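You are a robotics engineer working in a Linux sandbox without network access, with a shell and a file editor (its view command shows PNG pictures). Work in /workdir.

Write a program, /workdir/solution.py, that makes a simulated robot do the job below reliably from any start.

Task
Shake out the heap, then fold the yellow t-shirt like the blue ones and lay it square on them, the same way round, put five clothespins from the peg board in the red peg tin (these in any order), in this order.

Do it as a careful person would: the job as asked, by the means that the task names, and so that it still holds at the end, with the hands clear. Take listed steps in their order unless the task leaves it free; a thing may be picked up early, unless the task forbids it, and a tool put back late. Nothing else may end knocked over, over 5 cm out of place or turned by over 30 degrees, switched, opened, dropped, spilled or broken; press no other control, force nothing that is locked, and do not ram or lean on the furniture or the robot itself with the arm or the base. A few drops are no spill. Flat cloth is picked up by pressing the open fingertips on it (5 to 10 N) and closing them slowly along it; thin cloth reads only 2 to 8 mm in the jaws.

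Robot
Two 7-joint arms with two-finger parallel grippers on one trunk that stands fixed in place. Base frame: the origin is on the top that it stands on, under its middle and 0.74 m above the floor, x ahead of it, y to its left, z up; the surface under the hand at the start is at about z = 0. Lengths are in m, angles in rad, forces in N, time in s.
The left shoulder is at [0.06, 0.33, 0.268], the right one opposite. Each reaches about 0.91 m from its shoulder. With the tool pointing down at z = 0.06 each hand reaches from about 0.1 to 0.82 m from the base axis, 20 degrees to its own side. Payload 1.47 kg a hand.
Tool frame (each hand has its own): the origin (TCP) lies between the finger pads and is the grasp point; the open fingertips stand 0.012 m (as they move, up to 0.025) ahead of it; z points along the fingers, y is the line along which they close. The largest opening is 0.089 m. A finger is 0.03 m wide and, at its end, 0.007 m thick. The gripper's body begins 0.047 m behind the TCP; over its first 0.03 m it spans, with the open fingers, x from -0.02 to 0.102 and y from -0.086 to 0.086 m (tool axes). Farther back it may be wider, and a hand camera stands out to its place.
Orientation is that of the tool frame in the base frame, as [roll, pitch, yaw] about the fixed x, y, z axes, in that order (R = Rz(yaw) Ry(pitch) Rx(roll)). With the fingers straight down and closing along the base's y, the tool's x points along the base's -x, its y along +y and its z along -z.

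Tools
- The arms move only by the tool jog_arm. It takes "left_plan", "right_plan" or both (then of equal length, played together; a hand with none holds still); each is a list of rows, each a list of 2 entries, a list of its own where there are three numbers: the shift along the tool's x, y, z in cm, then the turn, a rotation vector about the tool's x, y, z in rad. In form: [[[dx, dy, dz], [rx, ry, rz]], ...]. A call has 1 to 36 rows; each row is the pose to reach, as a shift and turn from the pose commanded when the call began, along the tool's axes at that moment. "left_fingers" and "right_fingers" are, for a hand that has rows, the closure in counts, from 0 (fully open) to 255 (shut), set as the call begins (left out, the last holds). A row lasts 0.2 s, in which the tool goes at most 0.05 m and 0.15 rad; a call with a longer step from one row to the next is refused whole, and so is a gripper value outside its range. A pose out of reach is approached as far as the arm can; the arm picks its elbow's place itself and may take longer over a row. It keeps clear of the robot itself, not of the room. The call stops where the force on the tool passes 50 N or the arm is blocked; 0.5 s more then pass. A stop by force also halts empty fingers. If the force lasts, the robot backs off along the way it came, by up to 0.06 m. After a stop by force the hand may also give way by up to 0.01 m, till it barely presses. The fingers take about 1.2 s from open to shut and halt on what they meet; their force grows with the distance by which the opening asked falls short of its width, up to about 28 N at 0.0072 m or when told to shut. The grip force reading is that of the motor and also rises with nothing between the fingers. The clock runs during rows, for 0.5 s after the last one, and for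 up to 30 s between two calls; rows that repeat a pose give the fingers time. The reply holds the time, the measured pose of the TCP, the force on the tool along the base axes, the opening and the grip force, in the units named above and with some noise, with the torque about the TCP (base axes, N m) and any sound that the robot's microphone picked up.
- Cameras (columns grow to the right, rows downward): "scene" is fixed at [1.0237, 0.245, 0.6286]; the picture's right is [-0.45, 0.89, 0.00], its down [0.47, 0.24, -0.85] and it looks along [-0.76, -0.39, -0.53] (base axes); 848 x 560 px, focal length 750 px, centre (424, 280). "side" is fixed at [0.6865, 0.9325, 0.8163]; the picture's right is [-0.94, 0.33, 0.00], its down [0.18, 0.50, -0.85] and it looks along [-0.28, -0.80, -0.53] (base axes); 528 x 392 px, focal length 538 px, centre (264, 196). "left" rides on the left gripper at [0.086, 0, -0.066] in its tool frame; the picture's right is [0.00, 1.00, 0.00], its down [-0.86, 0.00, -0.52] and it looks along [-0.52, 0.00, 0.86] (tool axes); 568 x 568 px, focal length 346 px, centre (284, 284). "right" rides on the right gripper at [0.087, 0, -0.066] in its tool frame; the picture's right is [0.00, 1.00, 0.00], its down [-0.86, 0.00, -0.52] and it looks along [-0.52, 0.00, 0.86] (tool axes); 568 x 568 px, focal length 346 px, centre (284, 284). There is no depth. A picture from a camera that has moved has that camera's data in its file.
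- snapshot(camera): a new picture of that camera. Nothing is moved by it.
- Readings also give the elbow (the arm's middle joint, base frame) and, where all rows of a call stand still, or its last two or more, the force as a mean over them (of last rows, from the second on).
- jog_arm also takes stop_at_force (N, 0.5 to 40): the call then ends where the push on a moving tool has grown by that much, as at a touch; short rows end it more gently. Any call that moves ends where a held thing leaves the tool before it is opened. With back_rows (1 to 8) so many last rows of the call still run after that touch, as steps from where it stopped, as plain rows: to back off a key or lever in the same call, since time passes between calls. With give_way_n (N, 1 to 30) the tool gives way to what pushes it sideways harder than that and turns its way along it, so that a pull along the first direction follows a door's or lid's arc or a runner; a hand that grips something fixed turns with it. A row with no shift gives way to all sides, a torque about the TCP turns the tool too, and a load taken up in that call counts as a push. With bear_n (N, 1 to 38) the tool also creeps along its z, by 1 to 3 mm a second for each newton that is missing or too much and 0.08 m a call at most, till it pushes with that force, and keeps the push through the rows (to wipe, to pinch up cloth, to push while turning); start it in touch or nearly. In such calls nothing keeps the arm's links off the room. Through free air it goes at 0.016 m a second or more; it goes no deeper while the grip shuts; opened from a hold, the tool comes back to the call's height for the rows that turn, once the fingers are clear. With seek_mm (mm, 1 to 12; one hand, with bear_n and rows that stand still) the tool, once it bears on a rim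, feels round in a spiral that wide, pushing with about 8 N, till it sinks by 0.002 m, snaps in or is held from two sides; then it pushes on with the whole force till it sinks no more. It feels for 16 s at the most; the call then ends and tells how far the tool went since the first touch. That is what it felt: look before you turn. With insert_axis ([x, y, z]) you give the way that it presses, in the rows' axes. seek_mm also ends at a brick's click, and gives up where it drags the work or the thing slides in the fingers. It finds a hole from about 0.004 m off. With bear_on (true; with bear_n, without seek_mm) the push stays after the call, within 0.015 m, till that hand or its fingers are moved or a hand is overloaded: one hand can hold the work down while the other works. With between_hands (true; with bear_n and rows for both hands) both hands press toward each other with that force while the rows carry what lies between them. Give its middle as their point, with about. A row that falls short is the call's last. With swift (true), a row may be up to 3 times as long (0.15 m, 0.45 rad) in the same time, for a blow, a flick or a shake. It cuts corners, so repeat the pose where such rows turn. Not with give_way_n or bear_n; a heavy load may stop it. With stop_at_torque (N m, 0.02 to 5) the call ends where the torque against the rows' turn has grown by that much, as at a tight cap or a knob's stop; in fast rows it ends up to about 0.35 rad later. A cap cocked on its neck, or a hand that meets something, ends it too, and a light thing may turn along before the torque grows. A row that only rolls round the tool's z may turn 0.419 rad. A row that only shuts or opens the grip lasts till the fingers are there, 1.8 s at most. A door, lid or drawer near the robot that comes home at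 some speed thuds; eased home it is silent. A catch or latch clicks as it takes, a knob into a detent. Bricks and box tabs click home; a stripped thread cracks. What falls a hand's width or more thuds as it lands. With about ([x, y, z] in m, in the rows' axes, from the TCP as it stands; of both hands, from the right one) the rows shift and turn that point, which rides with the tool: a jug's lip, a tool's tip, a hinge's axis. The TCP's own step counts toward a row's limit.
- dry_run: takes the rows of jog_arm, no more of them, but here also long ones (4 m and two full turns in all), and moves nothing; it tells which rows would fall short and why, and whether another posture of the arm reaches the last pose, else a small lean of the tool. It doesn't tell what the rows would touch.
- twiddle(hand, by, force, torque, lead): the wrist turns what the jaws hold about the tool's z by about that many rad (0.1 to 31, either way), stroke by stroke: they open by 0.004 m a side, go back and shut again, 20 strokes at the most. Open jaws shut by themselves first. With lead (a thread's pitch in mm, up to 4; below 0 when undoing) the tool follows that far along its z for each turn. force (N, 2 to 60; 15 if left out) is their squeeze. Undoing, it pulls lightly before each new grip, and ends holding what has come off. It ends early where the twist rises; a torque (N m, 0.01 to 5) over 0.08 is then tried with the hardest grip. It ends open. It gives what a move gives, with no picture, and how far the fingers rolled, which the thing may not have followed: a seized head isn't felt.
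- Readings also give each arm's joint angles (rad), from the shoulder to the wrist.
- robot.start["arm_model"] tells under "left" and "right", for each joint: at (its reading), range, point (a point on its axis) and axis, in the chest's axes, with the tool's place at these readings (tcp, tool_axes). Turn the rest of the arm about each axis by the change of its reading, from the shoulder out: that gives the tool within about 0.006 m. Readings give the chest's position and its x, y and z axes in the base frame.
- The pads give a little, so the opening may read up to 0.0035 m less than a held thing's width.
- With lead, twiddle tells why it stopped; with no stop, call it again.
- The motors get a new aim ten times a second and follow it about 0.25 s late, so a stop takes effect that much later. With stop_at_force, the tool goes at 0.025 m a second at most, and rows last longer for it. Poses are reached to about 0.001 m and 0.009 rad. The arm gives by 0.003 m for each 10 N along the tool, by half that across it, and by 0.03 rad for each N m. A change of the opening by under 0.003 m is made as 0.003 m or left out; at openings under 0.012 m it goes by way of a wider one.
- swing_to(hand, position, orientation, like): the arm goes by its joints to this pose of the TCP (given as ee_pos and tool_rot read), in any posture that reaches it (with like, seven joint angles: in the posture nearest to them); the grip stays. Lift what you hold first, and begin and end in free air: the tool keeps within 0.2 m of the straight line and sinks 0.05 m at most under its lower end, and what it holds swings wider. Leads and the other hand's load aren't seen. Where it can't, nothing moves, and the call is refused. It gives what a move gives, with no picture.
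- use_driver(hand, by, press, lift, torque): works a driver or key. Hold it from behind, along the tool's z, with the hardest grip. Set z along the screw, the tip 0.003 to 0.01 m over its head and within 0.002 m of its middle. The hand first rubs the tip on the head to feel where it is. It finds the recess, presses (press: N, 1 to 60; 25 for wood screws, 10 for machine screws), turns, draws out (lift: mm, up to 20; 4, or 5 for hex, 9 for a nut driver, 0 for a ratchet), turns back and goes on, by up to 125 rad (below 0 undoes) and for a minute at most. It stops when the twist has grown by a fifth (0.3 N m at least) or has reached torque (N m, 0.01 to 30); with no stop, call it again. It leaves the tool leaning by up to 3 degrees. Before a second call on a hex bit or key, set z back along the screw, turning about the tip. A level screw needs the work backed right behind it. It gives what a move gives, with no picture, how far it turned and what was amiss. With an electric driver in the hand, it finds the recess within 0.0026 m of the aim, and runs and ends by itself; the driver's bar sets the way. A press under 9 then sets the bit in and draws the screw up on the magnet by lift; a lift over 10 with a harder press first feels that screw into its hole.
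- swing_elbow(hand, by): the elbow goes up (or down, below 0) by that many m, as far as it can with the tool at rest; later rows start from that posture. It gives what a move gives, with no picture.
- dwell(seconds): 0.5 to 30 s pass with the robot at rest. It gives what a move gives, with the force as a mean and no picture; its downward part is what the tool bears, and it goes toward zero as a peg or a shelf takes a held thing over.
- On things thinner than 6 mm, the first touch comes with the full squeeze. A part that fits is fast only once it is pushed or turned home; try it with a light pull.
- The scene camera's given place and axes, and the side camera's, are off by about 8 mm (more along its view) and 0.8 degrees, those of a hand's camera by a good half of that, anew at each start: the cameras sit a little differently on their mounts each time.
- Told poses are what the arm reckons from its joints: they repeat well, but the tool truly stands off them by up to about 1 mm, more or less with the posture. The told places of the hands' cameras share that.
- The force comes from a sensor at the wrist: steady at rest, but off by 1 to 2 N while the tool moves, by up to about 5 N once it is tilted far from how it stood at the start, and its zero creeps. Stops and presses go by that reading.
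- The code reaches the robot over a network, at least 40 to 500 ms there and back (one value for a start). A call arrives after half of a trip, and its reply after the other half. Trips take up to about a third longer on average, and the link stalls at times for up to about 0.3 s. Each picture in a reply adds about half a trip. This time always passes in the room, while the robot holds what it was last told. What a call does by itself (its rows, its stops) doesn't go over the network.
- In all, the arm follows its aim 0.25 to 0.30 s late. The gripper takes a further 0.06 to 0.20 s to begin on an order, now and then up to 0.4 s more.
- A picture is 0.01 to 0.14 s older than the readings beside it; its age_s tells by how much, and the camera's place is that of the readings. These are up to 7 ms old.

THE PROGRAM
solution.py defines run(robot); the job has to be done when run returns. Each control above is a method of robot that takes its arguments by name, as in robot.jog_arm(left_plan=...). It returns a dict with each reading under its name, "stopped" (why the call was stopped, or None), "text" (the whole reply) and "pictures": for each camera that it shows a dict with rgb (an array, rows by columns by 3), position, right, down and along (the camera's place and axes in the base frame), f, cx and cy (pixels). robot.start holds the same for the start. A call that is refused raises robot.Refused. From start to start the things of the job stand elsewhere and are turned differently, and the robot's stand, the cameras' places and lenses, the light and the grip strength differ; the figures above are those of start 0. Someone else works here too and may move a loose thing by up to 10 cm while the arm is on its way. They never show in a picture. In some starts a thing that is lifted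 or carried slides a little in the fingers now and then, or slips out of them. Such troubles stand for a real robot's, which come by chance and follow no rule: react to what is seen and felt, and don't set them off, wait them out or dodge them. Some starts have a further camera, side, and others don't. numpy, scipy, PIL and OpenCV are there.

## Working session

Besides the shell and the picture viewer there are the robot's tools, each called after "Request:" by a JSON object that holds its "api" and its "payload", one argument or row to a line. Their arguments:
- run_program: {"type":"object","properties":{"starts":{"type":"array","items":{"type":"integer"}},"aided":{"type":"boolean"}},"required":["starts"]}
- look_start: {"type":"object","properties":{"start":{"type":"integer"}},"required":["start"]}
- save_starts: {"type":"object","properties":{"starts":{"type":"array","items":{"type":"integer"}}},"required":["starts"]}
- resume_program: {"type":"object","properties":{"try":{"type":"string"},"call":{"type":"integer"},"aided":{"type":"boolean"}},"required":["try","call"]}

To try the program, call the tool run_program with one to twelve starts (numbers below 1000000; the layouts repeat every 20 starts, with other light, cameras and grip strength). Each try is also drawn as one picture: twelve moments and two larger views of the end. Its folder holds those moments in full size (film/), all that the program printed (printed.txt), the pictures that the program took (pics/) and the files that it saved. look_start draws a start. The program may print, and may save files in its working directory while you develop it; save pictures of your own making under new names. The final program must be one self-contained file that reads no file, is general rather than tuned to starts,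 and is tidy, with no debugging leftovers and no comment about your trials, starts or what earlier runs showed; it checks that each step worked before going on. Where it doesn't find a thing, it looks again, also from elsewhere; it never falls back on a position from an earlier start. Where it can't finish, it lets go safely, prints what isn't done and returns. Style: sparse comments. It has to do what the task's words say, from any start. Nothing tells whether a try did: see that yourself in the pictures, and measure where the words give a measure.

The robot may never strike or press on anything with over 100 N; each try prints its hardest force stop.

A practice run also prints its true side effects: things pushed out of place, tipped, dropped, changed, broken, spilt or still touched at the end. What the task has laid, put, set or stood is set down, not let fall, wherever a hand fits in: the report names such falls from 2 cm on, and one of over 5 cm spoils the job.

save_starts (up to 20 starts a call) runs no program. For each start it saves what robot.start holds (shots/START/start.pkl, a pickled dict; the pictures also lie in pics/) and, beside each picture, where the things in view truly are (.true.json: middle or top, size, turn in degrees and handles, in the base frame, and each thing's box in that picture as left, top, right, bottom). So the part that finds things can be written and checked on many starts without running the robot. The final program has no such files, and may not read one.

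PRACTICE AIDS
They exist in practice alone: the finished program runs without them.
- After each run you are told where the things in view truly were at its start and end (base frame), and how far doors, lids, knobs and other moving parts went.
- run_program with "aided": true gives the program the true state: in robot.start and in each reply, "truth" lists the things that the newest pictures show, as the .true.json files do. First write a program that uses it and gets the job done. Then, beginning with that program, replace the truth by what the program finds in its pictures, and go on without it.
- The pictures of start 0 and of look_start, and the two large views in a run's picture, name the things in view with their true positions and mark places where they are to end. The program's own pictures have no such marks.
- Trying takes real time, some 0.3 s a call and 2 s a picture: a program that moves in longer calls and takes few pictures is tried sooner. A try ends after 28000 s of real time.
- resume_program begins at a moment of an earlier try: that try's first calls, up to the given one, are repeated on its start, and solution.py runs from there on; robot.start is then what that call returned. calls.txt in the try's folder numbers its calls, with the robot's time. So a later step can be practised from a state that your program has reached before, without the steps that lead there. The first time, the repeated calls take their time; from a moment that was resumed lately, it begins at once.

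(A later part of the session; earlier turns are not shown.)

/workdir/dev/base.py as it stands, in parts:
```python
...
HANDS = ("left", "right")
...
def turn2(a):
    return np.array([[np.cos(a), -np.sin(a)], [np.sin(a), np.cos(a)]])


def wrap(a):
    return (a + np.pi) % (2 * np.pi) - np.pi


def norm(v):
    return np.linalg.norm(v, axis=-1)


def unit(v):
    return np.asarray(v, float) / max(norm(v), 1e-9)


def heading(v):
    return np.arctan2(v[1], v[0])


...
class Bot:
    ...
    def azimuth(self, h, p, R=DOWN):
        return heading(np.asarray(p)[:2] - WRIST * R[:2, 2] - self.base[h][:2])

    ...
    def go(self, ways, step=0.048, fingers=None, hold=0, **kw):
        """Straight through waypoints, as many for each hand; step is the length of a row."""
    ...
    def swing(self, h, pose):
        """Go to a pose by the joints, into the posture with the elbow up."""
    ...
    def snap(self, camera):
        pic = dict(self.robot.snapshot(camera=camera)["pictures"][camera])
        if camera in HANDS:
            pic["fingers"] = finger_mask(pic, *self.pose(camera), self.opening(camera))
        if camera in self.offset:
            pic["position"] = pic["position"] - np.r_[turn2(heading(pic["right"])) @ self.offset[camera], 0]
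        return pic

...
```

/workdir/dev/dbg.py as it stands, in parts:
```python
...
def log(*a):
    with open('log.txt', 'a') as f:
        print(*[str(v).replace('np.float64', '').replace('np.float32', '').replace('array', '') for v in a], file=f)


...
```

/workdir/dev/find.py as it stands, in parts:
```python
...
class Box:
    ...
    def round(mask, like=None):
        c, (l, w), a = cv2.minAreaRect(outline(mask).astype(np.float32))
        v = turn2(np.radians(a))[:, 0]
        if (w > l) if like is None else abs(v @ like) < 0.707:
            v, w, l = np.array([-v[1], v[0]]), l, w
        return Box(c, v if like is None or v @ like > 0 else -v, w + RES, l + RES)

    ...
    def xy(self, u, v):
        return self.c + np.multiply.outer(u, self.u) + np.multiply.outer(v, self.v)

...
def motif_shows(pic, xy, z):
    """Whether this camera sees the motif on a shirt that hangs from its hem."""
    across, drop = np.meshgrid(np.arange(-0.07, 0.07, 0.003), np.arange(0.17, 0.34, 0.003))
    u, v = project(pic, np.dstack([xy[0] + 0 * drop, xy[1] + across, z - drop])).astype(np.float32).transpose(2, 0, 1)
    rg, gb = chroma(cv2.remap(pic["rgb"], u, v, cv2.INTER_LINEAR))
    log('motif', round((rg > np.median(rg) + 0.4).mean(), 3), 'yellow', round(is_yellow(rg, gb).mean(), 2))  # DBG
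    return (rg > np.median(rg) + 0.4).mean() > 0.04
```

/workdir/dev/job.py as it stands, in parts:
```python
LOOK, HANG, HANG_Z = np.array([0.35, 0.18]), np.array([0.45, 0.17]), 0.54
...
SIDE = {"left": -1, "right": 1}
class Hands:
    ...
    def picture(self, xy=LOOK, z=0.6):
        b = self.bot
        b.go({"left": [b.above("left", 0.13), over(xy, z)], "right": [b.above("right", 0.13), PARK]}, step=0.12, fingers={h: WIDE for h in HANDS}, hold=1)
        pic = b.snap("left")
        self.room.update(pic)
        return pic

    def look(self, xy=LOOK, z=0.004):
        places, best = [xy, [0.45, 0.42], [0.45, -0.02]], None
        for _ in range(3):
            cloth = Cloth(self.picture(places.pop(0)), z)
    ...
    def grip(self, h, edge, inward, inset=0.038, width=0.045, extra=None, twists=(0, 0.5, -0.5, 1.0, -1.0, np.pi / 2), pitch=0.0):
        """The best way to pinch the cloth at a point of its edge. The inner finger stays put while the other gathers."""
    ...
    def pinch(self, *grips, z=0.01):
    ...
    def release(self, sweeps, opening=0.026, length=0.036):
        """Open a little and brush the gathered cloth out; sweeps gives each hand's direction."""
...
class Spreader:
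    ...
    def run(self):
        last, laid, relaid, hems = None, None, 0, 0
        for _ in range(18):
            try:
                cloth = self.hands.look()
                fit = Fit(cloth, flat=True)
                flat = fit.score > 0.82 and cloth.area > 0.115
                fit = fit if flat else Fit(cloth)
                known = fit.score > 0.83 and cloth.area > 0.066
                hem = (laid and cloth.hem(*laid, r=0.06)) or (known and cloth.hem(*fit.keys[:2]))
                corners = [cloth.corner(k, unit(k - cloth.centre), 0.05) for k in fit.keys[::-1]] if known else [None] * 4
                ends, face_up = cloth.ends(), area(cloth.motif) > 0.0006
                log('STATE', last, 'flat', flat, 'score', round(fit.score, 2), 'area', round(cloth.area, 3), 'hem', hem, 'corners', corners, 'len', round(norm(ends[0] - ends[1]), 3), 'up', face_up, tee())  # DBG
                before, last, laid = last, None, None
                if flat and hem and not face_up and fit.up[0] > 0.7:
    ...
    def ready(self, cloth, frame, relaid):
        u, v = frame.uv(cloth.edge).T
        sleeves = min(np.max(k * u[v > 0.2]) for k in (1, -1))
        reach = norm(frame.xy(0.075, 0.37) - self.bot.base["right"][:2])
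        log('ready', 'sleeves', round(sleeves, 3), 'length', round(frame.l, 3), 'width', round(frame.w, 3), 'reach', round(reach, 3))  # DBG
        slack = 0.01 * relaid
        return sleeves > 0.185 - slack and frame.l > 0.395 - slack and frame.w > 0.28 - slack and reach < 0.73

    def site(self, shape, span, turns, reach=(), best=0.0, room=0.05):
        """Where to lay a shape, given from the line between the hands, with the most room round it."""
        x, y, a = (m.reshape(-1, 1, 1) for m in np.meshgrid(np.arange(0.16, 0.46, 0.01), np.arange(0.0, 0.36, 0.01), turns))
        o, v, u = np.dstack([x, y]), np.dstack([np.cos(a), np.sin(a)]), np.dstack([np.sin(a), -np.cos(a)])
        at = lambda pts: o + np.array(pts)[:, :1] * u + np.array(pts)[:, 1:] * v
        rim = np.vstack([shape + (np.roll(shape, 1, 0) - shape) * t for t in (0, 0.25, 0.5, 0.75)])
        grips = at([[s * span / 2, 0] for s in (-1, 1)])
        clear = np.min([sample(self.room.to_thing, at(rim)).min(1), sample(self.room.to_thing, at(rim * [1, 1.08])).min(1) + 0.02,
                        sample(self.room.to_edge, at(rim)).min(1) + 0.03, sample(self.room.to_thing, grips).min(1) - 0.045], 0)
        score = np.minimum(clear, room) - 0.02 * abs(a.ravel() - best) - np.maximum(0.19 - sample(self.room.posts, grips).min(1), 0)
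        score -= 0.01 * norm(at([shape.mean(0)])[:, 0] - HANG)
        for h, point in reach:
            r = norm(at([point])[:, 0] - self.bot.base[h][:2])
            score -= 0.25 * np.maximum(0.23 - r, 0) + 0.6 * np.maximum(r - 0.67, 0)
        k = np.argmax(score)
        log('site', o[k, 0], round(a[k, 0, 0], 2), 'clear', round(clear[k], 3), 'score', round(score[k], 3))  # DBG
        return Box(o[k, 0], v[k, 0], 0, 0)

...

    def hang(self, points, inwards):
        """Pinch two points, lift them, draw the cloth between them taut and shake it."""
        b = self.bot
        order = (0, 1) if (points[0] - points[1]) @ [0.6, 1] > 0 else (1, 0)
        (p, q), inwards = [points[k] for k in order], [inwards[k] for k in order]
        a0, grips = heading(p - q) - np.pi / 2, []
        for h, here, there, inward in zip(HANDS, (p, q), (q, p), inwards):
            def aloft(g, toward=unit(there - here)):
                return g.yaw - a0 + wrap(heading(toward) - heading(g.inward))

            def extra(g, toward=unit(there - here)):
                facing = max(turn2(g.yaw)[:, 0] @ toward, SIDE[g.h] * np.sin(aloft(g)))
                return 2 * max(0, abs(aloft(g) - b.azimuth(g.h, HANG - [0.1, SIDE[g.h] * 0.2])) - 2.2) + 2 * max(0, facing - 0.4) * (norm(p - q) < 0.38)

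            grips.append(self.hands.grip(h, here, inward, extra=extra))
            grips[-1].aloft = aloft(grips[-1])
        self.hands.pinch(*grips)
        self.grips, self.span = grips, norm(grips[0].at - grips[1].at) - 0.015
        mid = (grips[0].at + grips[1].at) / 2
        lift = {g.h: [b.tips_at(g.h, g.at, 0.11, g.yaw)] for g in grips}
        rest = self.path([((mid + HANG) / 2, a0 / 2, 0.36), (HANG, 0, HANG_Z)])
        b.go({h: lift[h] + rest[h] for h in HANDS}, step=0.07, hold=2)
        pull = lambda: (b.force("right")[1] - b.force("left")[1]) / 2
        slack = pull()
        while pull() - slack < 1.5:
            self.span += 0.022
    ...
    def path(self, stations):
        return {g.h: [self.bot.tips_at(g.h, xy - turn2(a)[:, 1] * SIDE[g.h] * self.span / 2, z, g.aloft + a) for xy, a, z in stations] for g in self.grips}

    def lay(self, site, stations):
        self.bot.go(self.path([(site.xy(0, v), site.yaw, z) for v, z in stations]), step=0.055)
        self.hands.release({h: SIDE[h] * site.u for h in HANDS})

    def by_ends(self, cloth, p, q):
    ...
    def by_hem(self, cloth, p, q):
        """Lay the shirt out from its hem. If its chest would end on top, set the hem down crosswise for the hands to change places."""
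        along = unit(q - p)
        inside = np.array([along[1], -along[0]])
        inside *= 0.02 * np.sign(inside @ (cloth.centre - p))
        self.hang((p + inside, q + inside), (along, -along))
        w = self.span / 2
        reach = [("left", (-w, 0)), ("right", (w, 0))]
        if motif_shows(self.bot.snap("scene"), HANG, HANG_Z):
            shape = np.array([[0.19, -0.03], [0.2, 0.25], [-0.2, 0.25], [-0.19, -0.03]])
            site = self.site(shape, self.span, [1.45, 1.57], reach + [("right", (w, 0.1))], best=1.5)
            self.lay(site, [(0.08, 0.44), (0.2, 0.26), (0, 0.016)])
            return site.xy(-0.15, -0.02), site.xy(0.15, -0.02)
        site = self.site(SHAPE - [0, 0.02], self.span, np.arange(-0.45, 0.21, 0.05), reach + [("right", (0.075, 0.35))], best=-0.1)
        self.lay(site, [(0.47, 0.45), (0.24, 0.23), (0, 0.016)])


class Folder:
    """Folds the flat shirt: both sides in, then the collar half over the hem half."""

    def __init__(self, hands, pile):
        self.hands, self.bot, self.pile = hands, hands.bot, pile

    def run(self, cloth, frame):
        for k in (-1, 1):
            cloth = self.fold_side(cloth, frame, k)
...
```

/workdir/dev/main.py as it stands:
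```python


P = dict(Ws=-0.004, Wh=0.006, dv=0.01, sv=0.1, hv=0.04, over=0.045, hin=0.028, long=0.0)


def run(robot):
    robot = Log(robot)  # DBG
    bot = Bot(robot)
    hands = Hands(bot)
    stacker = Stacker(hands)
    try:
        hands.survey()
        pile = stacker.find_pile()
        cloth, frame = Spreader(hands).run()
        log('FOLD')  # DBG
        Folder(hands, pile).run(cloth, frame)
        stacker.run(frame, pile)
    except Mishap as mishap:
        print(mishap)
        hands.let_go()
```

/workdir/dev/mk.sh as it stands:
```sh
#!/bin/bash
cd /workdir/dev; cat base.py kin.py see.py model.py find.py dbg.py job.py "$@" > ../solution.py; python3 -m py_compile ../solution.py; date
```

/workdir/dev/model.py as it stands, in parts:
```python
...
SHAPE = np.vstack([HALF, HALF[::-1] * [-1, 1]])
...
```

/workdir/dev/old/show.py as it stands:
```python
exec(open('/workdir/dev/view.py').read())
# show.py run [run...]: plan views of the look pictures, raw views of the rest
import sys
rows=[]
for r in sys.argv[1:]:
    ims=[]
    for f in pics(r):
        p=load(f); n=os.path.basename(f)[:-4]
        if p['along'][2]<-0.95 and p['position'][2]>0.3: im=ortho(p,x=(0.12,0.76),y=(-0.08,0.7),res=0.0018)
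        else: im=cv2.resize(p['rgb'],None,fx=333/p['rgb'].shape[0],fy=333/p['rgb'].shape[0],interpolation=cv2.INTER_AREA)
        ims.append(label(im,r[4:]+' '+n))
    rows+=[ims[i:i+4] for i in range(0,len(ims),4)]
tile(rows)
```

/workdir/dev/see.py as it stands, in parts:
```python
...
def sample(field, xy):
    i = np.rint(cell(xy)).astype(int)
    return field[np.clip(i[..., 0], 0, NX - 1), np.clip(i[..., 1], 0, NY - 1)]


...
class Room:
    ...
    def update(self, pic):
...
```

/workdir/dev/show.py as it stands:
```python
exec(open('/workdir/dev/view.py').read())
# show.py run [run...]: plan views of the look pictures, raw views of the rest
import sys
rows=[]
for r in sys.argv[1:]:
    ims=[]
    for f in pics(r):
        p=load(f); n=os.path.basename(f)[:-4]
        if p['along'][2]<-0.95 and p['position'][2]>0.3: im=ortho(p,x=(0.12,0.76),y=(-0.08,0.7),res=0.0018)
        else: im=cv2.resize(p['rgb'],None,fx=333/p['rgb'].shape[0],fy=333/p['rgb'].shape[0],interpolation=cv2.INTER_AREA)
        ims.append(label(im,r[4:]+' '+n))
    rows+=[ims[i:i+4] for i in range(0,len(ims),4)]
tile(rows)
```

View /workdir/tmp/a.png

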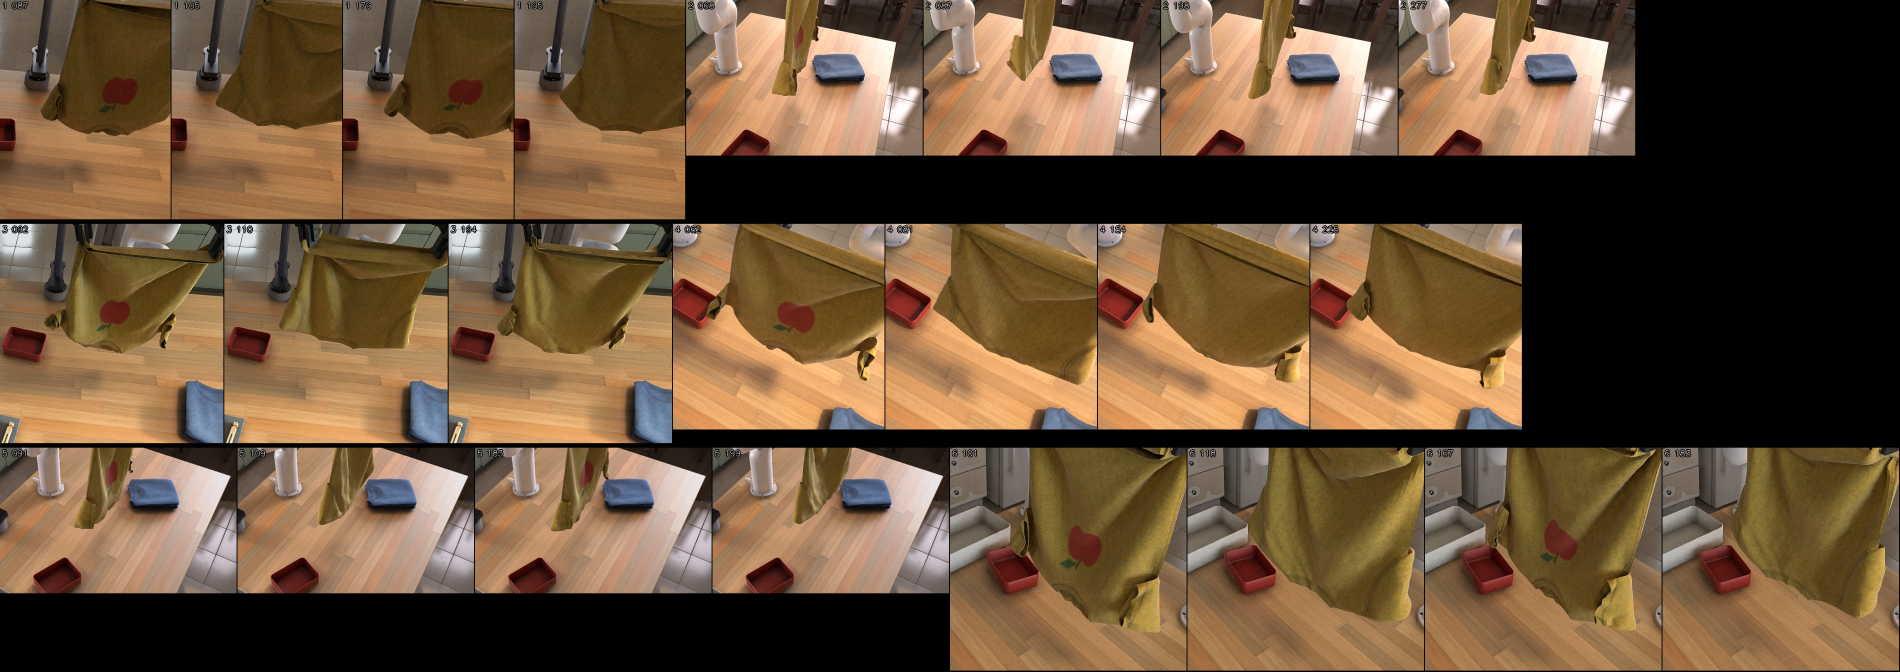

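```bash
cd /workdir/runs && for s in 19 2 14 7; do echo == $s; grep -v "^TEE" 006_start$s/log.txt | tail -32 | cut -c1-170 | grep -A2 -E "bear_n.*255|plan=(1[0-9]|2[0-9])" | head -14; done; ls /workdir/dev/old; grep -n "hem" /workdir/dev/e4.py | head -20
```

```text
== 19
[48] jog_arm real=619 t=82.9 swift=True left_plan=17 right_plan=17
      l p=[0.219, 0.3415, 0.0319] o=0.0031 F=[0.2, -4.5, 1.3] q=[-0.639, -0.421, 0.691, 3.014, 0.368, 0.855, 1.232] ez=0.5519
      r p=[0.2225, 0.0198, 0.0376] o=0.0031 F=[-0.3, 4.5, 0.6] q=[0.464, 0.138, 0.649, 2.559, -0.19, 0.476, -0.291] ez=0.5528
== 2
[46] jog_arm real=819 t=102.7 swift=True left_plan=17 right_plan=17
      l p=[0.2195, 0.3239, 0.0351] o=0.0035 F=[0.1, -3.3, -0.3] q=[-0.215, -0.379, 0.295, 3.021, 0.161, 0.84, 1.491] ez=0.559
      r p=[0.2204, 0.033, 0.0348] o=0.0035 F=[0.0, 1.7, 1.0] q=[0.487, 0.185, 0.641, 2.513, -0.244, 0.489, -0.239] ez=0.5479
== 14
[47] jog_arm real=593 t=82.5 swift=True left_plan=17 right_plan=17
      l p=[0.2183, 0.3328, 0.0355] o=0.0031 F=[0.2, -2.9, 0.2] q=[-0.539, -0.431, 0.635, 3.016, 0.346, 0.873, 1.302] ez=0.5519
      r p=[0.2214, 0.0276, 0.0352] o=0.0037 F=[0.3, 2.8, 0.4] q=[0.485, 0.166, 0.635, 2.536, -0.223, 0.475, -0.251] ez=0.5498
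== 7
[88] jog_arm real=1155 t=166.1 swift=True left_plan=17 right_plan=17
      l p=[0.2176, 0.3335, 0.0356] o=0.0036 F=[0.7, -4.1, 0.3] q=[2.039, 1.026, -1.768, 2.943, 0.995, 1.319, 0.792] ez=0.429
      r p=[0.219, 0.0267, 0.0371] o=0.0033 F=[0.0, 3.3, 0.2] q=[0.476, 0.157, 0.651, 2.538, -0.209, 0.487, -0.264] ez=0.551
base.py
dbg.py
e1.py
e2.py
e3.py
e4.py
e5.py
e6.py
e7.py
e8.py
fake.py
find.py
kin.py
layouts.py
model.py
s1.py
see.py
show.py
showfit.py
t.py
t2.py
view.py
64:            hem = np.median(v[(abs(u) < 0.12) & (v < 0.1)])
66:            s.o = waist + s.ev * (hem - 0.12)
```

```bash
cd /workdir/runs && for s in 1 2 3 4 5 6 7 8 9 10 11 0; do echo == $s; grep -E "^STATE|^\[.*snapshot|^motif|^MISHAP" 015_start$s/log.txt | grep -B1 -E "^STATE|^motif|^MISHAP" | grep -v "^--" | sed -E 's/snapshot.*//; s/corners.*len/len/' | tr '\n' ' ' | sed 's/STATE/\n  /g' | cut -c1-170 | head -8; echo; done
```

```text
== 1
[13]  
   None flat False score 0.43 area 0.03 hem False len 0.243 up False  [24]  
   tip flat False score 0.81 area 0.068 hem False len 0.498 up True  [39]  
   ends flat False score 0.94 area 0.1 hem None len 0.509 up True  [55]  
   sleeves flat False score 0.95 area 0.101 hem (([0.554, 0.346]), ([0.496, 0.048])) len 0.488 up False  [67]  motif 0.135 yellow 0.72 [72]  
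   None flat False score 0.84 area 0.077 hem (([0.262, 0.026]), ([ 0.562, -0.006])) len 0.415 up True  [82]  motif 0.0 yellow 0.71 [87]  
   None flat False score 0.89 area 0.103 hem None len 0.424 up False  [98]  
   tip flat False score 0.71 area 0.057 hem False len 0.485 up False  [118]  

== 2
[13]  
   None flat False score 0.37 area 0.025 hem False len 0.24 up False  [24]  
   tip flat False score 0.79 area 0.061 hem False len 0.465 up True  [41]  
   ends flat False score 0.95 area 0.095 hem (([0.44, 0.01]), ([0.5  , 0.308])) len 0.477 up False  [52]  motif 0.059 yellow 0.59 [57]  
   None flat False score 0.81 area 0.07 hem (([0.212, 0.068]), ([0.51 , 0.032])) len 0.388 up True  [67]  motif 0.0 yellow 0.51 [72]  
   None flat False score 0.87 area 0.094 hem None len 0.409 up False  [83]  
   tip flat False score 0.64 area 0.047 hem False len 0.419 up False  [94]  
   tip flat False score 0.49 area 0.035 hem False len 0.264 up False  [105]  

== 3
[13]  
   None flat False score 0.36 area 0.025 hem False len 0.212 up False  [24]  
   tip flat False score 0.73 area 0.059 hem False len 0.498 up True  [42]  
   ends flat False score 0.93 area 0.098 hem None len 0.519 up True  [60]  
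   sleeves flat False score 0.97 area 0.102 hem (([0.502, 0.402]), ([0.468, 0.1  ])) len 0.502 up False  [71]  motif 0.089 yellow 0.72 [76]  
   None flat False score 0.8 area 0.07 hem (([0.242, 0.054]), ([0.54 , 0.026])) len 0.391 up True  [86]  motif 0.0 yellow 0.68 [91]  
   None flat False score 0.89 area 0.097 hem None len 0.416 up False  [102]  
   tip flat False score 0.78 area 0.061 hem False len 0.418 up False  [113]  

== 4
[11]  
   None flat False score 0.42 area 0.029 hem False len 0.251 up False  [22]  
   tip flat False score 0.75 area 0.058 hem False len 0.478 up True  [37]  
   ends flat False score 0.95 area 0.103 hem (([0.534, 0.284]), ([ 0.448, -0.012])) len 0.494 up False  [48]  motif 0.088 yellow 0.58 [53]  
   None flat False score 0.83 area 0.074 hem (([0.252, 0.032]), ([ 0.548, -0.01 ])) len 0.388 up True  [63]  motif 0.0 yellow 0.75 [68]  
   None flat False score 0.89 area 0.11 hem None len 0.428 up False  [79]  
   tip flat False score 0.79 area 0.065 hem False len 0.461 up True  [97]  
   ends flat False score 0.93 area 0.085 hem None len 0.506 up False  [114]  

== 5
[13]  
   None flat False score 0.43 area 0.03 hem False len 0.245 up False  [24]  
   tip flat False score 0.76 area 0.066 hem False len 0.492 up True  [41]  
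   ends flat False score 0.93 area 0.099 hem None len 0.499 up True  [60]  
   sleeves flat False score 0.95 area 0.101 hem (([0.568, 0.314]), ([0.492, 0.016])) len 0.496 up False  [71]  motif 0.083 yellow 0.38 [76]  
   None flat False score 0.84 area 0.075 hem (([0.232, 0.052]), ([0.53 , 0.028])) len 0.4 up True  [86]  motif 0.0 yellow 0.5 [91]  
   None flat False score 0.91 area 0.113 hem None len 0.447 up False  [102]  
   tip flat False score 0.75 area 0.062 hem False len 0.483 up False  [122]  

== 6
[13]  
   None flat False score 0.42 area 0.03 hem False len 0.241 up False  [24]  
   tip flat False score 0.7 area 0.05 hem False len 0.399 up False  [35]  
   tip flat False score 0.67 area 0.053 hem False len 0.484 up False  [50]  
   ends flat False score 0.94 area 0.089 hem None len 0.507 up False  [67]  
   sleeves flat False score 0.93 area 0.097 hem (([0.568, 0.32 ]), ([0.478, 0.02 ])) len 0.474 up False  [78]  motif 0.104 yellow 0.67 [83]  
   None flat False score 0.81 area 0.069 hem (([0.262, 0.032]), ([ 0.56 , -0.002])) len 0.396 up True  [93]  motif 0.001 yellow 0.69 [98]  
   None flat False score 0.89 area 0.101 hem None len 0.416 up False  [109]  

== 7
[13]  
   None flat False score 0.34 area 0.024 hem False len 0.228 up False  [26]  
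   tip flat False score 0.54 area 0.039 hem False len 0.301 up False  [37]  
   tip flat False score 0.79 area 0.061 hem False len 0.415 up True  [48]  
   tip flat False score 0.72 area 0.059 hem False len 0.49 up False  [66]  
   ends flat False score 0.83 area 0.07 hem False len 0.519 up False  [78]  
   tip flat False score 0.65 area 0.053 hem False len 0.503 up False  MISHAP stopped in row 2 (right hand): the arm was blocked (forearm on the robot's body); the command
   ends flat False score 0.66 area 0.056 hem False len 0.509 up False  [97]  

== 8
[13]  
   None flat False score 0.37 area 0.026 hem False len 0.212 up False  [24]  
   tip flat False score 0.51 area 0.037 hem False len 0.251 up False  [35]  
   tip flat False score 0.72 area 0.058 hem False len 0.405 up False  [46]  
   tip flat False score 0.75 area 0.057 hem False len 0.459 up False  [64]  
   ends flat False score 0.97 area 0.103 hem (([0.536, 0.348]), ([0.496, 0.042])) len 0.485 up False  [76]  motif 0.0 yellow 0.86 [81]  
   None flat False score 0.85 area 0.109 hem None len 0.426 up False  [92]  
   tip flat False score 0.67 area 0.051 hem False len 0.468 up True  [107]  

== 9
[11]  
   None flat False score 0.39 area 0.028 hem False len 0.244 up False  [22]  
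   tip flat False score 0.65 area 0.047 hem False len 0.379 up True  [33]  
   tip flat False score 0.66 area 0.047 hem False len 0.441 up False  [51]  
   ends flat False score 0.9 area 0.09 hem None len 0.471 up False  [62]  
   tip flat False score 0.83 area 0.073 hem None len 0.499 up False  [80]  
   sleeves flat False score 0.94 area 0.109 hem None len 0.519 up False  [91]  
   tip flat False score 0.69 area 0.058 hem False len 0.498 up False  [110]  

== 10
[11]  
   None flat False score 0.34 area 0.024 hem False len 0.23 up False  [22]  
   tip flat False score 0.76 area 0.064 hem False len 0.506 up True  [40]  
   ends flat False score 0.91 area 0.082 hem None len 0.531 up False  [59]  
   sleeves flat False score 0.95 area 0.104 hem (([0.554, 0.314]), ([0.462, 0.008])) len 0.512 up False  [71]  motif 0.153 yellow 0.29 [76]  
   None flat False score 0.82 area 0.074 hem (([0.222, 0.048]), ([0.532, 0.01 ])) len 0.41 up True  [87]  motif 0.0 yellow 0.57 [92]  
   None flat False score 0.91 area 0.11 hem None len 0.433 up False  [103]  
   tip flat False score 0.7 area 0.057 hem False len 0.481 up True  [122]  

== 11
[13]  
   None flat False score 0.4 area 0.028 hem False len 0.244 up False  [24]  
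   tip flat False score 0.76 area 0.062 hem False len 0.47 up True  [40]  
   ends flat False score 0.96 area 0.099 hem (([0.518, 0.324]), ([0.444, 0.032])) len 0.482 up False  [51]  motif 0.153 yellow 0.8 [56]  
   None flat False score 0.81 area 0.073 hem (([0.234, 0.06 ]), ([0.526, 0.026])) len 0.402 up True  [67]  motif 0.0 yellow 0.73 [72]  
   None flat False score 0.88 area 0.097 hem None len 0.405 up False  [83]  
   tip flat False score 0.78 area 0.058 hem False len 0.41 up False  [94]  
   tip flat False score 0.74 area 0.057 hem False len 0.424 up True  [113]  

== 0
[13]  
   None flat False score 0.37 area 0.026 hem False len 0.22 up False  [24]  
   tip flat False score 0.44 area 0.032 hem False len 0.256 up False  [35]  
   tip flat False score 0.82 area 0.064 hem False len 0.446 up False  [50]  
   ends flat False score 0.84 area 0.072 hem None len 0.454 up False  [61]  
   tip flat False score 0.76 area 0.062 hem False len 0.464 up True  [79]  
   ends flat False score 0.92 area 0.08 hem (([0.45 , 0.292]), ([0.278, 0.5  ])) len 0.488 up True  [91]  motif 0.063 yellow 0.82 [96]  
   None flat False score 0.67 area 0.055 hem (([0.274, 0.044]), ([0.548, 0.006])) len 0.343 up True  [106]  motif 0.0 yellow 0.88 [113]  
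```

```bash
cd /workdir/dev && cp job.py old/job_015.py && python3 - <<'EOF'
s=open('job.py').read()
a=s.index('    def hang(self, points, inwards):'); b=s.index('        self.hands.pinch(*grips)\n        self.grips')
s=s[:a]+'''    def hang(self, points, inwards, hem=False):
        """Pinch two points, lift them, draw the cloth between them taut and shake it."""
        b = self.bot
        order = (0, 1) if (points[0] - points[1]) @ [0.6, 1] > 0 else (1, 0)
        (p, q), inwards = [points[k] for k in order], [inwards[k] for k in order]
        a0, grips = heading(p - q) - np.pi / 2, []
        for h, here, there, inward in zip(HANDS, (p, q), (q, p), inwards):
            def aloft(g, toward=unit(there - here)):
                return g.yaw - a0 + (0 if hem else wrap(heading(toward) - heading(g.inward)))

            def extra(g, toward=unit(there - here)):
                facing = max(turn2(g.yaw)[:, 0] @ toward, SIDE[g.h] * np.sin(aloft(g)))
                strain = 2 * max(0, abs(aloft(g) - b.azimuth(g.h, HANG - [0.15, SIDE[g.h] * 0.17])) - 2.2)
                return strain + (-0.1 * facing if hem else 2 * max(0, facing - 0.4) * (norm(p - q) < 0.38))

            grips.append(self.hands.grip(h, here, inward, inset=0.028 if hem else 0.038, extra=extra))
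            grips[-1].aloft = aloft(grips[-1])
'''+s[b:]
s=s.replace('''    def lay(self, site, stations):
        self.bot.go(self.path([(site.xy(0, v), site.yaw, z) for v, z in stations]), step=0.055)
        self.hands.release({h: SIDE[h] * site.u for h in HANDS})
''','''    def lay(self, site, stations, sweep=None):
        self.bot.go(self.path([(site.xy(0, v), site.yaw, z) for v, z in stations]), step=0.055)
        self.hands.release({h: SIDE[h] * site.u if sweep is None else sweep * site.v for h in HANDS})
''')
a=s.index('        along = unit(q - p)\n        inside'); b=s.index('class Folder:')
s=s[:a]+'''        along = unit(q - p)
        inward = np.array([along[1], -along[0]])
        inward *= np.sign(inward @ (cloth.centre - p))
        self.hang((p + 0.018 * along, q - 0.018 * along), (inward, inward), hem=True)
        w = self.span / 2
        reach = [("left", (-w, 0)), ("right", (w, 0))]
        if motif_shows(self.bot.snap("scene"), HANG, HANG_Z):
            shape = np.array([[0.19, 0.04], [0.22, -0.22], [-0.22, -0.22], [-0.19, 0.04]])
            site = self.site(shape, self.span, [1.45, 1.57], reach, best=1.5)
            self.lay(site, [(-0.11, 0.44), (-0.14, 0.17), (0, 0.016)], 1)
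            return site.xy(-0.155, 0.02), site.xy(0.155, 0.02)
        site = self.site(SHAPE - [0, 0.02], self.span, np.arange(-0.45, 0.21, 0.05), reach + [("right", (0.075, 0.35))], best=-0.1)
        # Trailing the shoulders outward first swings the sleeves to the side that ends on top.
        self.bot.go(self.path([(site.xy(0, v), site.yaw, z) for v, z in [(0.17, 0.46), (0.44, 0.17), (0.47, 0.45)]]), step=0.055)  # DBG
        self.bot.snap("scene")  # DBG
        self.lay(site, [(0.24, 0.23), (0, 0.016)], -1)
        return site.xy(-0.155, -0.01), site.xy(0.155, -0.01)


'''+s[b:]
s=s.replace('''np.maximum(0.19 - sample(self.room.posts, grips).min(1), 0)''','''np.maximum(0.19 - np.minimum(sample(self.room.posts, grips), norm(grips) - 0.035).min(1), 0)''')
s=s.replace('''        pic = b.snap("left")
        self.room.update(pic)
        return pic
''','''        pic = b.snap("left")
        self.room.update(pic)
        for h in HANDS:
            if abs(b.last[h + "_joint angles"][2]) > 1.15:
                b.swing(h, b.cmd[h])
        return pic
''')
s=s.replace('for _ in range(18):','for _ in range(P["tries"]):')
s=s.replace('''flat = fit.score > 0.82 and cloth.area > 0.115''','''flat = fit.score > 0.8 and cloth.area > 0.112
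                log('flatfit', round(fit.score, 3))  # DBG''')
s=s.replace("frame.l > 0.395 - slack","frame.l > 0.385 - slack")
open('job.py','w').write(s)
m=open('main.py').read()
m=m.replace("long=0.0)","long=0.0, tries=4)")
open('main.py','w').write(m)
EOF
./mk.sh main.py; cat t3.py | head -30; sed -n 53,58p /workdir/runs/015_start1/calls.txt | cut -c1-150
```

```text
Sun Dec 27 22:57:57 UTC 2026
exec(open('/workdir/dev/fake.py').read().replace("rest=np.zeros(7))",")").replace("q, miss = s.arm[h].ik(p, R, np.array(s.r[h + '_joint angles']) if q is None else q, )","q = s.arm[h].ik(p, R, np.array(s.r[h + '_joint angles']) if q is None else q); p1, R1 = s.arm[h].fk(q)[:2]; miss = norm(p1 - p) + 0.3 * Rot.from_matrix(R1.T @ R).magnitude()"))
exec(open('/workdir/dev/layouts.py').read())
import sys
if os.path.exists('log.txt'): os.remove('log.txt')
S=pics(survey(19),'left'); A=pics('006_start19','left'); B=[f for f in pics('010_start19','left')]; C=pics('011_start19','left')
class F2(Fake):
    def jog_arm(s,**kw):
        r=Fake.jog_arm(s,**kw); s.n=getattr(s,'n',0)+1
        for h in HANDS: r[h+'_wrist_force']=[0,(1 if h=='right' else -1)*(s.n%5),8 if 'bear_n' in kw else 0]
        return r
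    def snapshot(s,camera):
        if camera=='scene': return {'text':'','pictures':{camera:load(pics('006_start19','scene')[-1 if s.n>60 else -1])}}
        return Fake.snapshot(s,camera)
f=F2([S[1],S[0],S[2],S[2]]+A+[A[-1]]*0+B[1:]+[C[1],C[1],C[-1]],[])
_fm=finger_mask
def finger_mask(p,*a):
    A_ = np.array([[0,1,0],[-0.855,0,-0.519],[-0.519,0,0.855]]); R = np.array([p['right'],p['down'],p['along']]).T @ A_
    return _fm(p,p['position'] - R @ [0.086,0,-0.066], R,0.089)
Spreader.ready=lambda *a: True
_C=Cloth.__init__
def ci(s,*a):
    _C(s,*a); s.motif&=False; s.whole=True
Cloth.__init__=ci
t=time.time(); run(f); print(time.time()-t, f.t)
53 98.5 s jog_arm
54 100.7 s jog_arm
55 100.7 s snapshot
56 104.0 s jog_arm
57 104.9 s jog_arm
58 106.1 s jog_arm
```

Request:
{"api": "resume_program", "payload": {
  "try": "015_start1",
  "call": 54,
  "aided": true
}}

```text
start 1: the program ran to its end; ended at 292 s after 116 calls; force stops 0; side effects: none; picture: runs/016_start1/film.png
truly, at the start (base frame, m): yellow t-shirt middle [0.549, 0.137, 0.032], its own corners (two of the hem, then the upper outer ends) [[0.545, 0.216, 0.001], [0.553, 0.144, 0.001], [0.451, 0.087, 0.001], [0.626, 0.192, 0.001]], the middle of its top edge [0.526, 0.052, 0.006], 21% lying open; clothespin middle [0.636, -0.166, 0.016], turned -171.0 degrees; peg tin top [0.337, -0.141, 0.004], turned 96.0 degrees; clothespin middle [0.653, -0.306, 0.016], turned -173.0 degrees; clothespin middle [0.651, -0.353, 0.016], turned 1.0 degrees; clothespin middle [0.647, -0.212, 0.016], turned -178.0 degrees; clothespin middle [0.645, -0.259, 0.016], turned 6.0 degrees; red peg tin middle [0.337, -0.141, 0.025], turned 96.0 degrees
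truly, at the end (base frame, m): yellow t-shirt middle [0.547, 0.533, 0.053], its own corners (two of the hem, then the upper outer ends) [[0.475, 0.465, 0.049], [0.453, 0.509, 0.052], [0.528, 0.591, 0.058], [0.526, 0.489, 0.049]], the middle of its top edge [0.454, 0.491, 0.043], 28% lying open; clothespin middle [0.636, -0.166, 0.016], turned -171.0 degrees; peg tin top [0.337, -0.141, 0.004], turned 96.0 degrees; clothespin middle [0.653, -0.306, 0.016], turned -173.0 degrees; clothespin middle [0.651, -0.353, 0.016], turned 1.0 degrees; clothespin middle [0.647, -0.212, 0.016], turned -178.0 degrees; clothespin middle [0.645, -0.259, 0.016], turned 6.0 degrees; washing tub middle [0.363, -0.327, 0.035], turned -2.0 degrees; red peg tin middle [0.337, -0.141, 0.025], turned 96.0 degrees
```

```bash
cd /workdir/dev; grep -vE "^\[|^      " ../runs/016_start1/log.txt | cut -c1-330; cat ../runs/016_start1/printed.txt | tail; python3 show.py 016_start1
```

```text
offset left [0.    0.003]
pile [0.54  0.547] 21.8 0.186 0.218
flatfit 0.699
STATE None flat False score 0.95 area 0.102 hem (([0.554, 0.346]), ([0.496, 0.046])) corners [([ 0.23 , -0.002]), ([0.272, 0.482]), ([0.496, 0.046]), ([0.554, 0.346])] len 0.488 up False 
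   TRUE c=[0.331, 0.224, 0.007] own=[[0.552, 0.347, 0.006], [0.493, 0.055, 0.002], [0.234, 0.012, 0.01], [0.295, 0.474, 0.007]] neck=[0.329, 0.227, 0.006] top=0.035 corners=[[0.552, 0.347, 0.006], [0.274, 0.478, 0.016], [0.225, 0.007, 0.012], [0.496, 0.047, 0.008]]
pinch [('left', ([0.545, 0.329]), (-1.76), 0, (-0.01)), ('right', ([0.494, 0.065]), (1.38), 0, (-0.07))]
stretched 0.299 2.65 slack -0.2 from 0.27
motif 0.194 yellow 0.76
site [0.37 0.2 ] 1.45 clear 0.051 score 0.032
flatfit 0.478
STATE None flat False score 0.8 area 0.068 hem (([0.22 , 0.242]), ([0.534, 0.204])) corners [None, None, None, None] len 0.38 up False 
   TRUE c=[0.366, 0.101, 0.016] own=[[0.217, 0.242, 0.009], [0.524, 0.196, 0.002], [0.528, 0.089, 0.015], [0.184, 0.091, 0.001]] neck=[0.379, 0.062, 0.008] top=0.063 corners=[[0.529, 0.207, 0.014], [0.217, 0.242, 0.009], [0.201, 0.038, 0.015], [0.541, 0.045, 0.009]]
pinch [('left', ([0.515, 0.201]), (-0.12), 0, (0.11)), ('right', ([0.237, 0.234]), (-0.12), 0, (-0.03))]
stretched 0.309 3.6 slack 0.2 from 0.28
motif 0.0 yellow 1.0
site [0.27 0.18] -0.15 clear 0.058 score 0.048
flatfit 0.942
STATE None flat True score 0.94 area 0.141 hem (([0.264, 0.336]), ([0.218, 0.022])) corners [None, ([ 0.546, -0.09 ]), ([0.26 , 0.332]), ([0.218, 0.022])] len 0.51 up False 
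   TRUE c=[0.458, 0.157, 0.005] own=[[0.214, 0.023, 0.009], [0.269, 0.325, 0.002], [0.548, 0.319, 0.007], [0.553, -0.084, 0.006]] neck=[0.653, 0.136, 0.005] top=0.036 corners=[[0.632, 0.298, 0.011], [0.261, 0.334, 0.012], [0.214, 0.023, 0.009], [0.544, -0.091, 0.006]]
ready sleeves 0.192 length 0.424 width 0.321 reach 0.673
FOLD
side -1 False -0.159 0.037
pinch [('left', ([0.299, 0.331]), (-0.12), 0, (0.08))]
side -1 False -0.093 0.043
side -1 True -0.19 0.299
pinch [('left', ([0.563, 0.331]), (-0.12), 0, (0.01))]
side -1 True -0.095 0.399
side 1 False 0.165 0.043
pinch [('left', ([0.269, 0.023]), (-0.12), 0, (0.04))]
side 1 False 0.091 0.036
side 1 True 0.231 0.284
pinch [('left', ([ 0.501, -0.071]), (-0.12), 0, (0.03))]
side 1 True 0.098 0.392
strip [((-0.09), (0.08)), ((-0.088), (0.083)), ((-0.089), (0.083)), ((-0.092), (0.084)), ((-0.093), (0.085)), ((-0.095), (0.087)), ((-0.096), (0.086)), ((-0.099), (0.089)), ((-0.099), (0.093))] hem -0.006 top 0.423 
   TRUE c=[0.46, 0.165, 0.008] own=[[0.235, 0.175, 0.01], [0.251, 0.222, 0.022], [0.537, 0.189, 0.018], [0.582, 0.195, 0.026]] neck=[0.65, 0.136, 0.005] top=0.037 corners=[[0.656, 0.226, 0.006], [0.248, 0.27, 0.021], [0.227, 0.107, 0.02], [0.629, 0.043, 0.012]]
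pinch [('left', ([0.657, 0.215]), (1.45), 0, (0.19)), ('right', ([0.64 , 0.066]), (-1.69), 0, (0.22))]
packet [0.3   0.183] -5.2 size 0.188 0.215 outer 0.19 0.224 fill 0.96 out 0.006 motif 0.0042 
   TRUE c=[0.305, 0.184, 0.013] own=[[0.213, 0.179, 0.006], [0.223, 0.229, 0.014], [0.323, 0.246, 0.019], [0.269, 0.166, 0.008]] neck=[0.194, 0.186, 0.002] top=0.034 corners=[[0.41, 0.267, 0.018], [0.21, 0.281, 0.02], [0.192, 0.096, 0.01], [0.392, 0.084, 0.018]]
packet [0.389 0.249] 19.3 size 0.187 0.216 outer 0.19 0.223 fill 0.96 out 0.006 motif 0.0041 
   TRUE c=[0.393, 0.253, 0.013] own=[[0.31, 0.205, 0.006], [0.299, 0.257, 0.016], [0.384, 0.316, 0.015], [0.367, 0.22, 0.009]] neck=[0.292, 0.207, 0.002] top=0.034 corners=[[0.513, 0.202, 0.018], [0.452, 0.372, 0.016], [0.266, 0.299, 0.02], [0.331, 0.124, 0.011]]
pinch [('left', ([0.445, 0.357]), (-0.48), 0, (0.03))]
tow [0.431 0.33 ] [0.499 0.446] [0.578 0.63 ] turn 0.044
packet [0.544 0.532] 27.3 size 0.19 0.21 outer 0.196 0.218 fill 0.958 out 0.007 motif 0.0043 
   TRUE c=[0.547, 0.533, 0.053] own=[[0.475, 0.465, 0.049], [0.453, 0.509, 0.052], [0.528, 0.591, 0.058], [0.526, 0.489, 0.049]] neck=[0.454, 0.491, 0.043] top=0.073 corners=[[0.674, 0.502, 0.061], [0.589, 0.657, 0.052], [0.417, 0.577, 0.048], [0.5, 0.401, 0.058]]
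RESULT off [ 0.015 -0.001] turn 5.5 edges [-0.009  0.028  0.009  0.   ]
```

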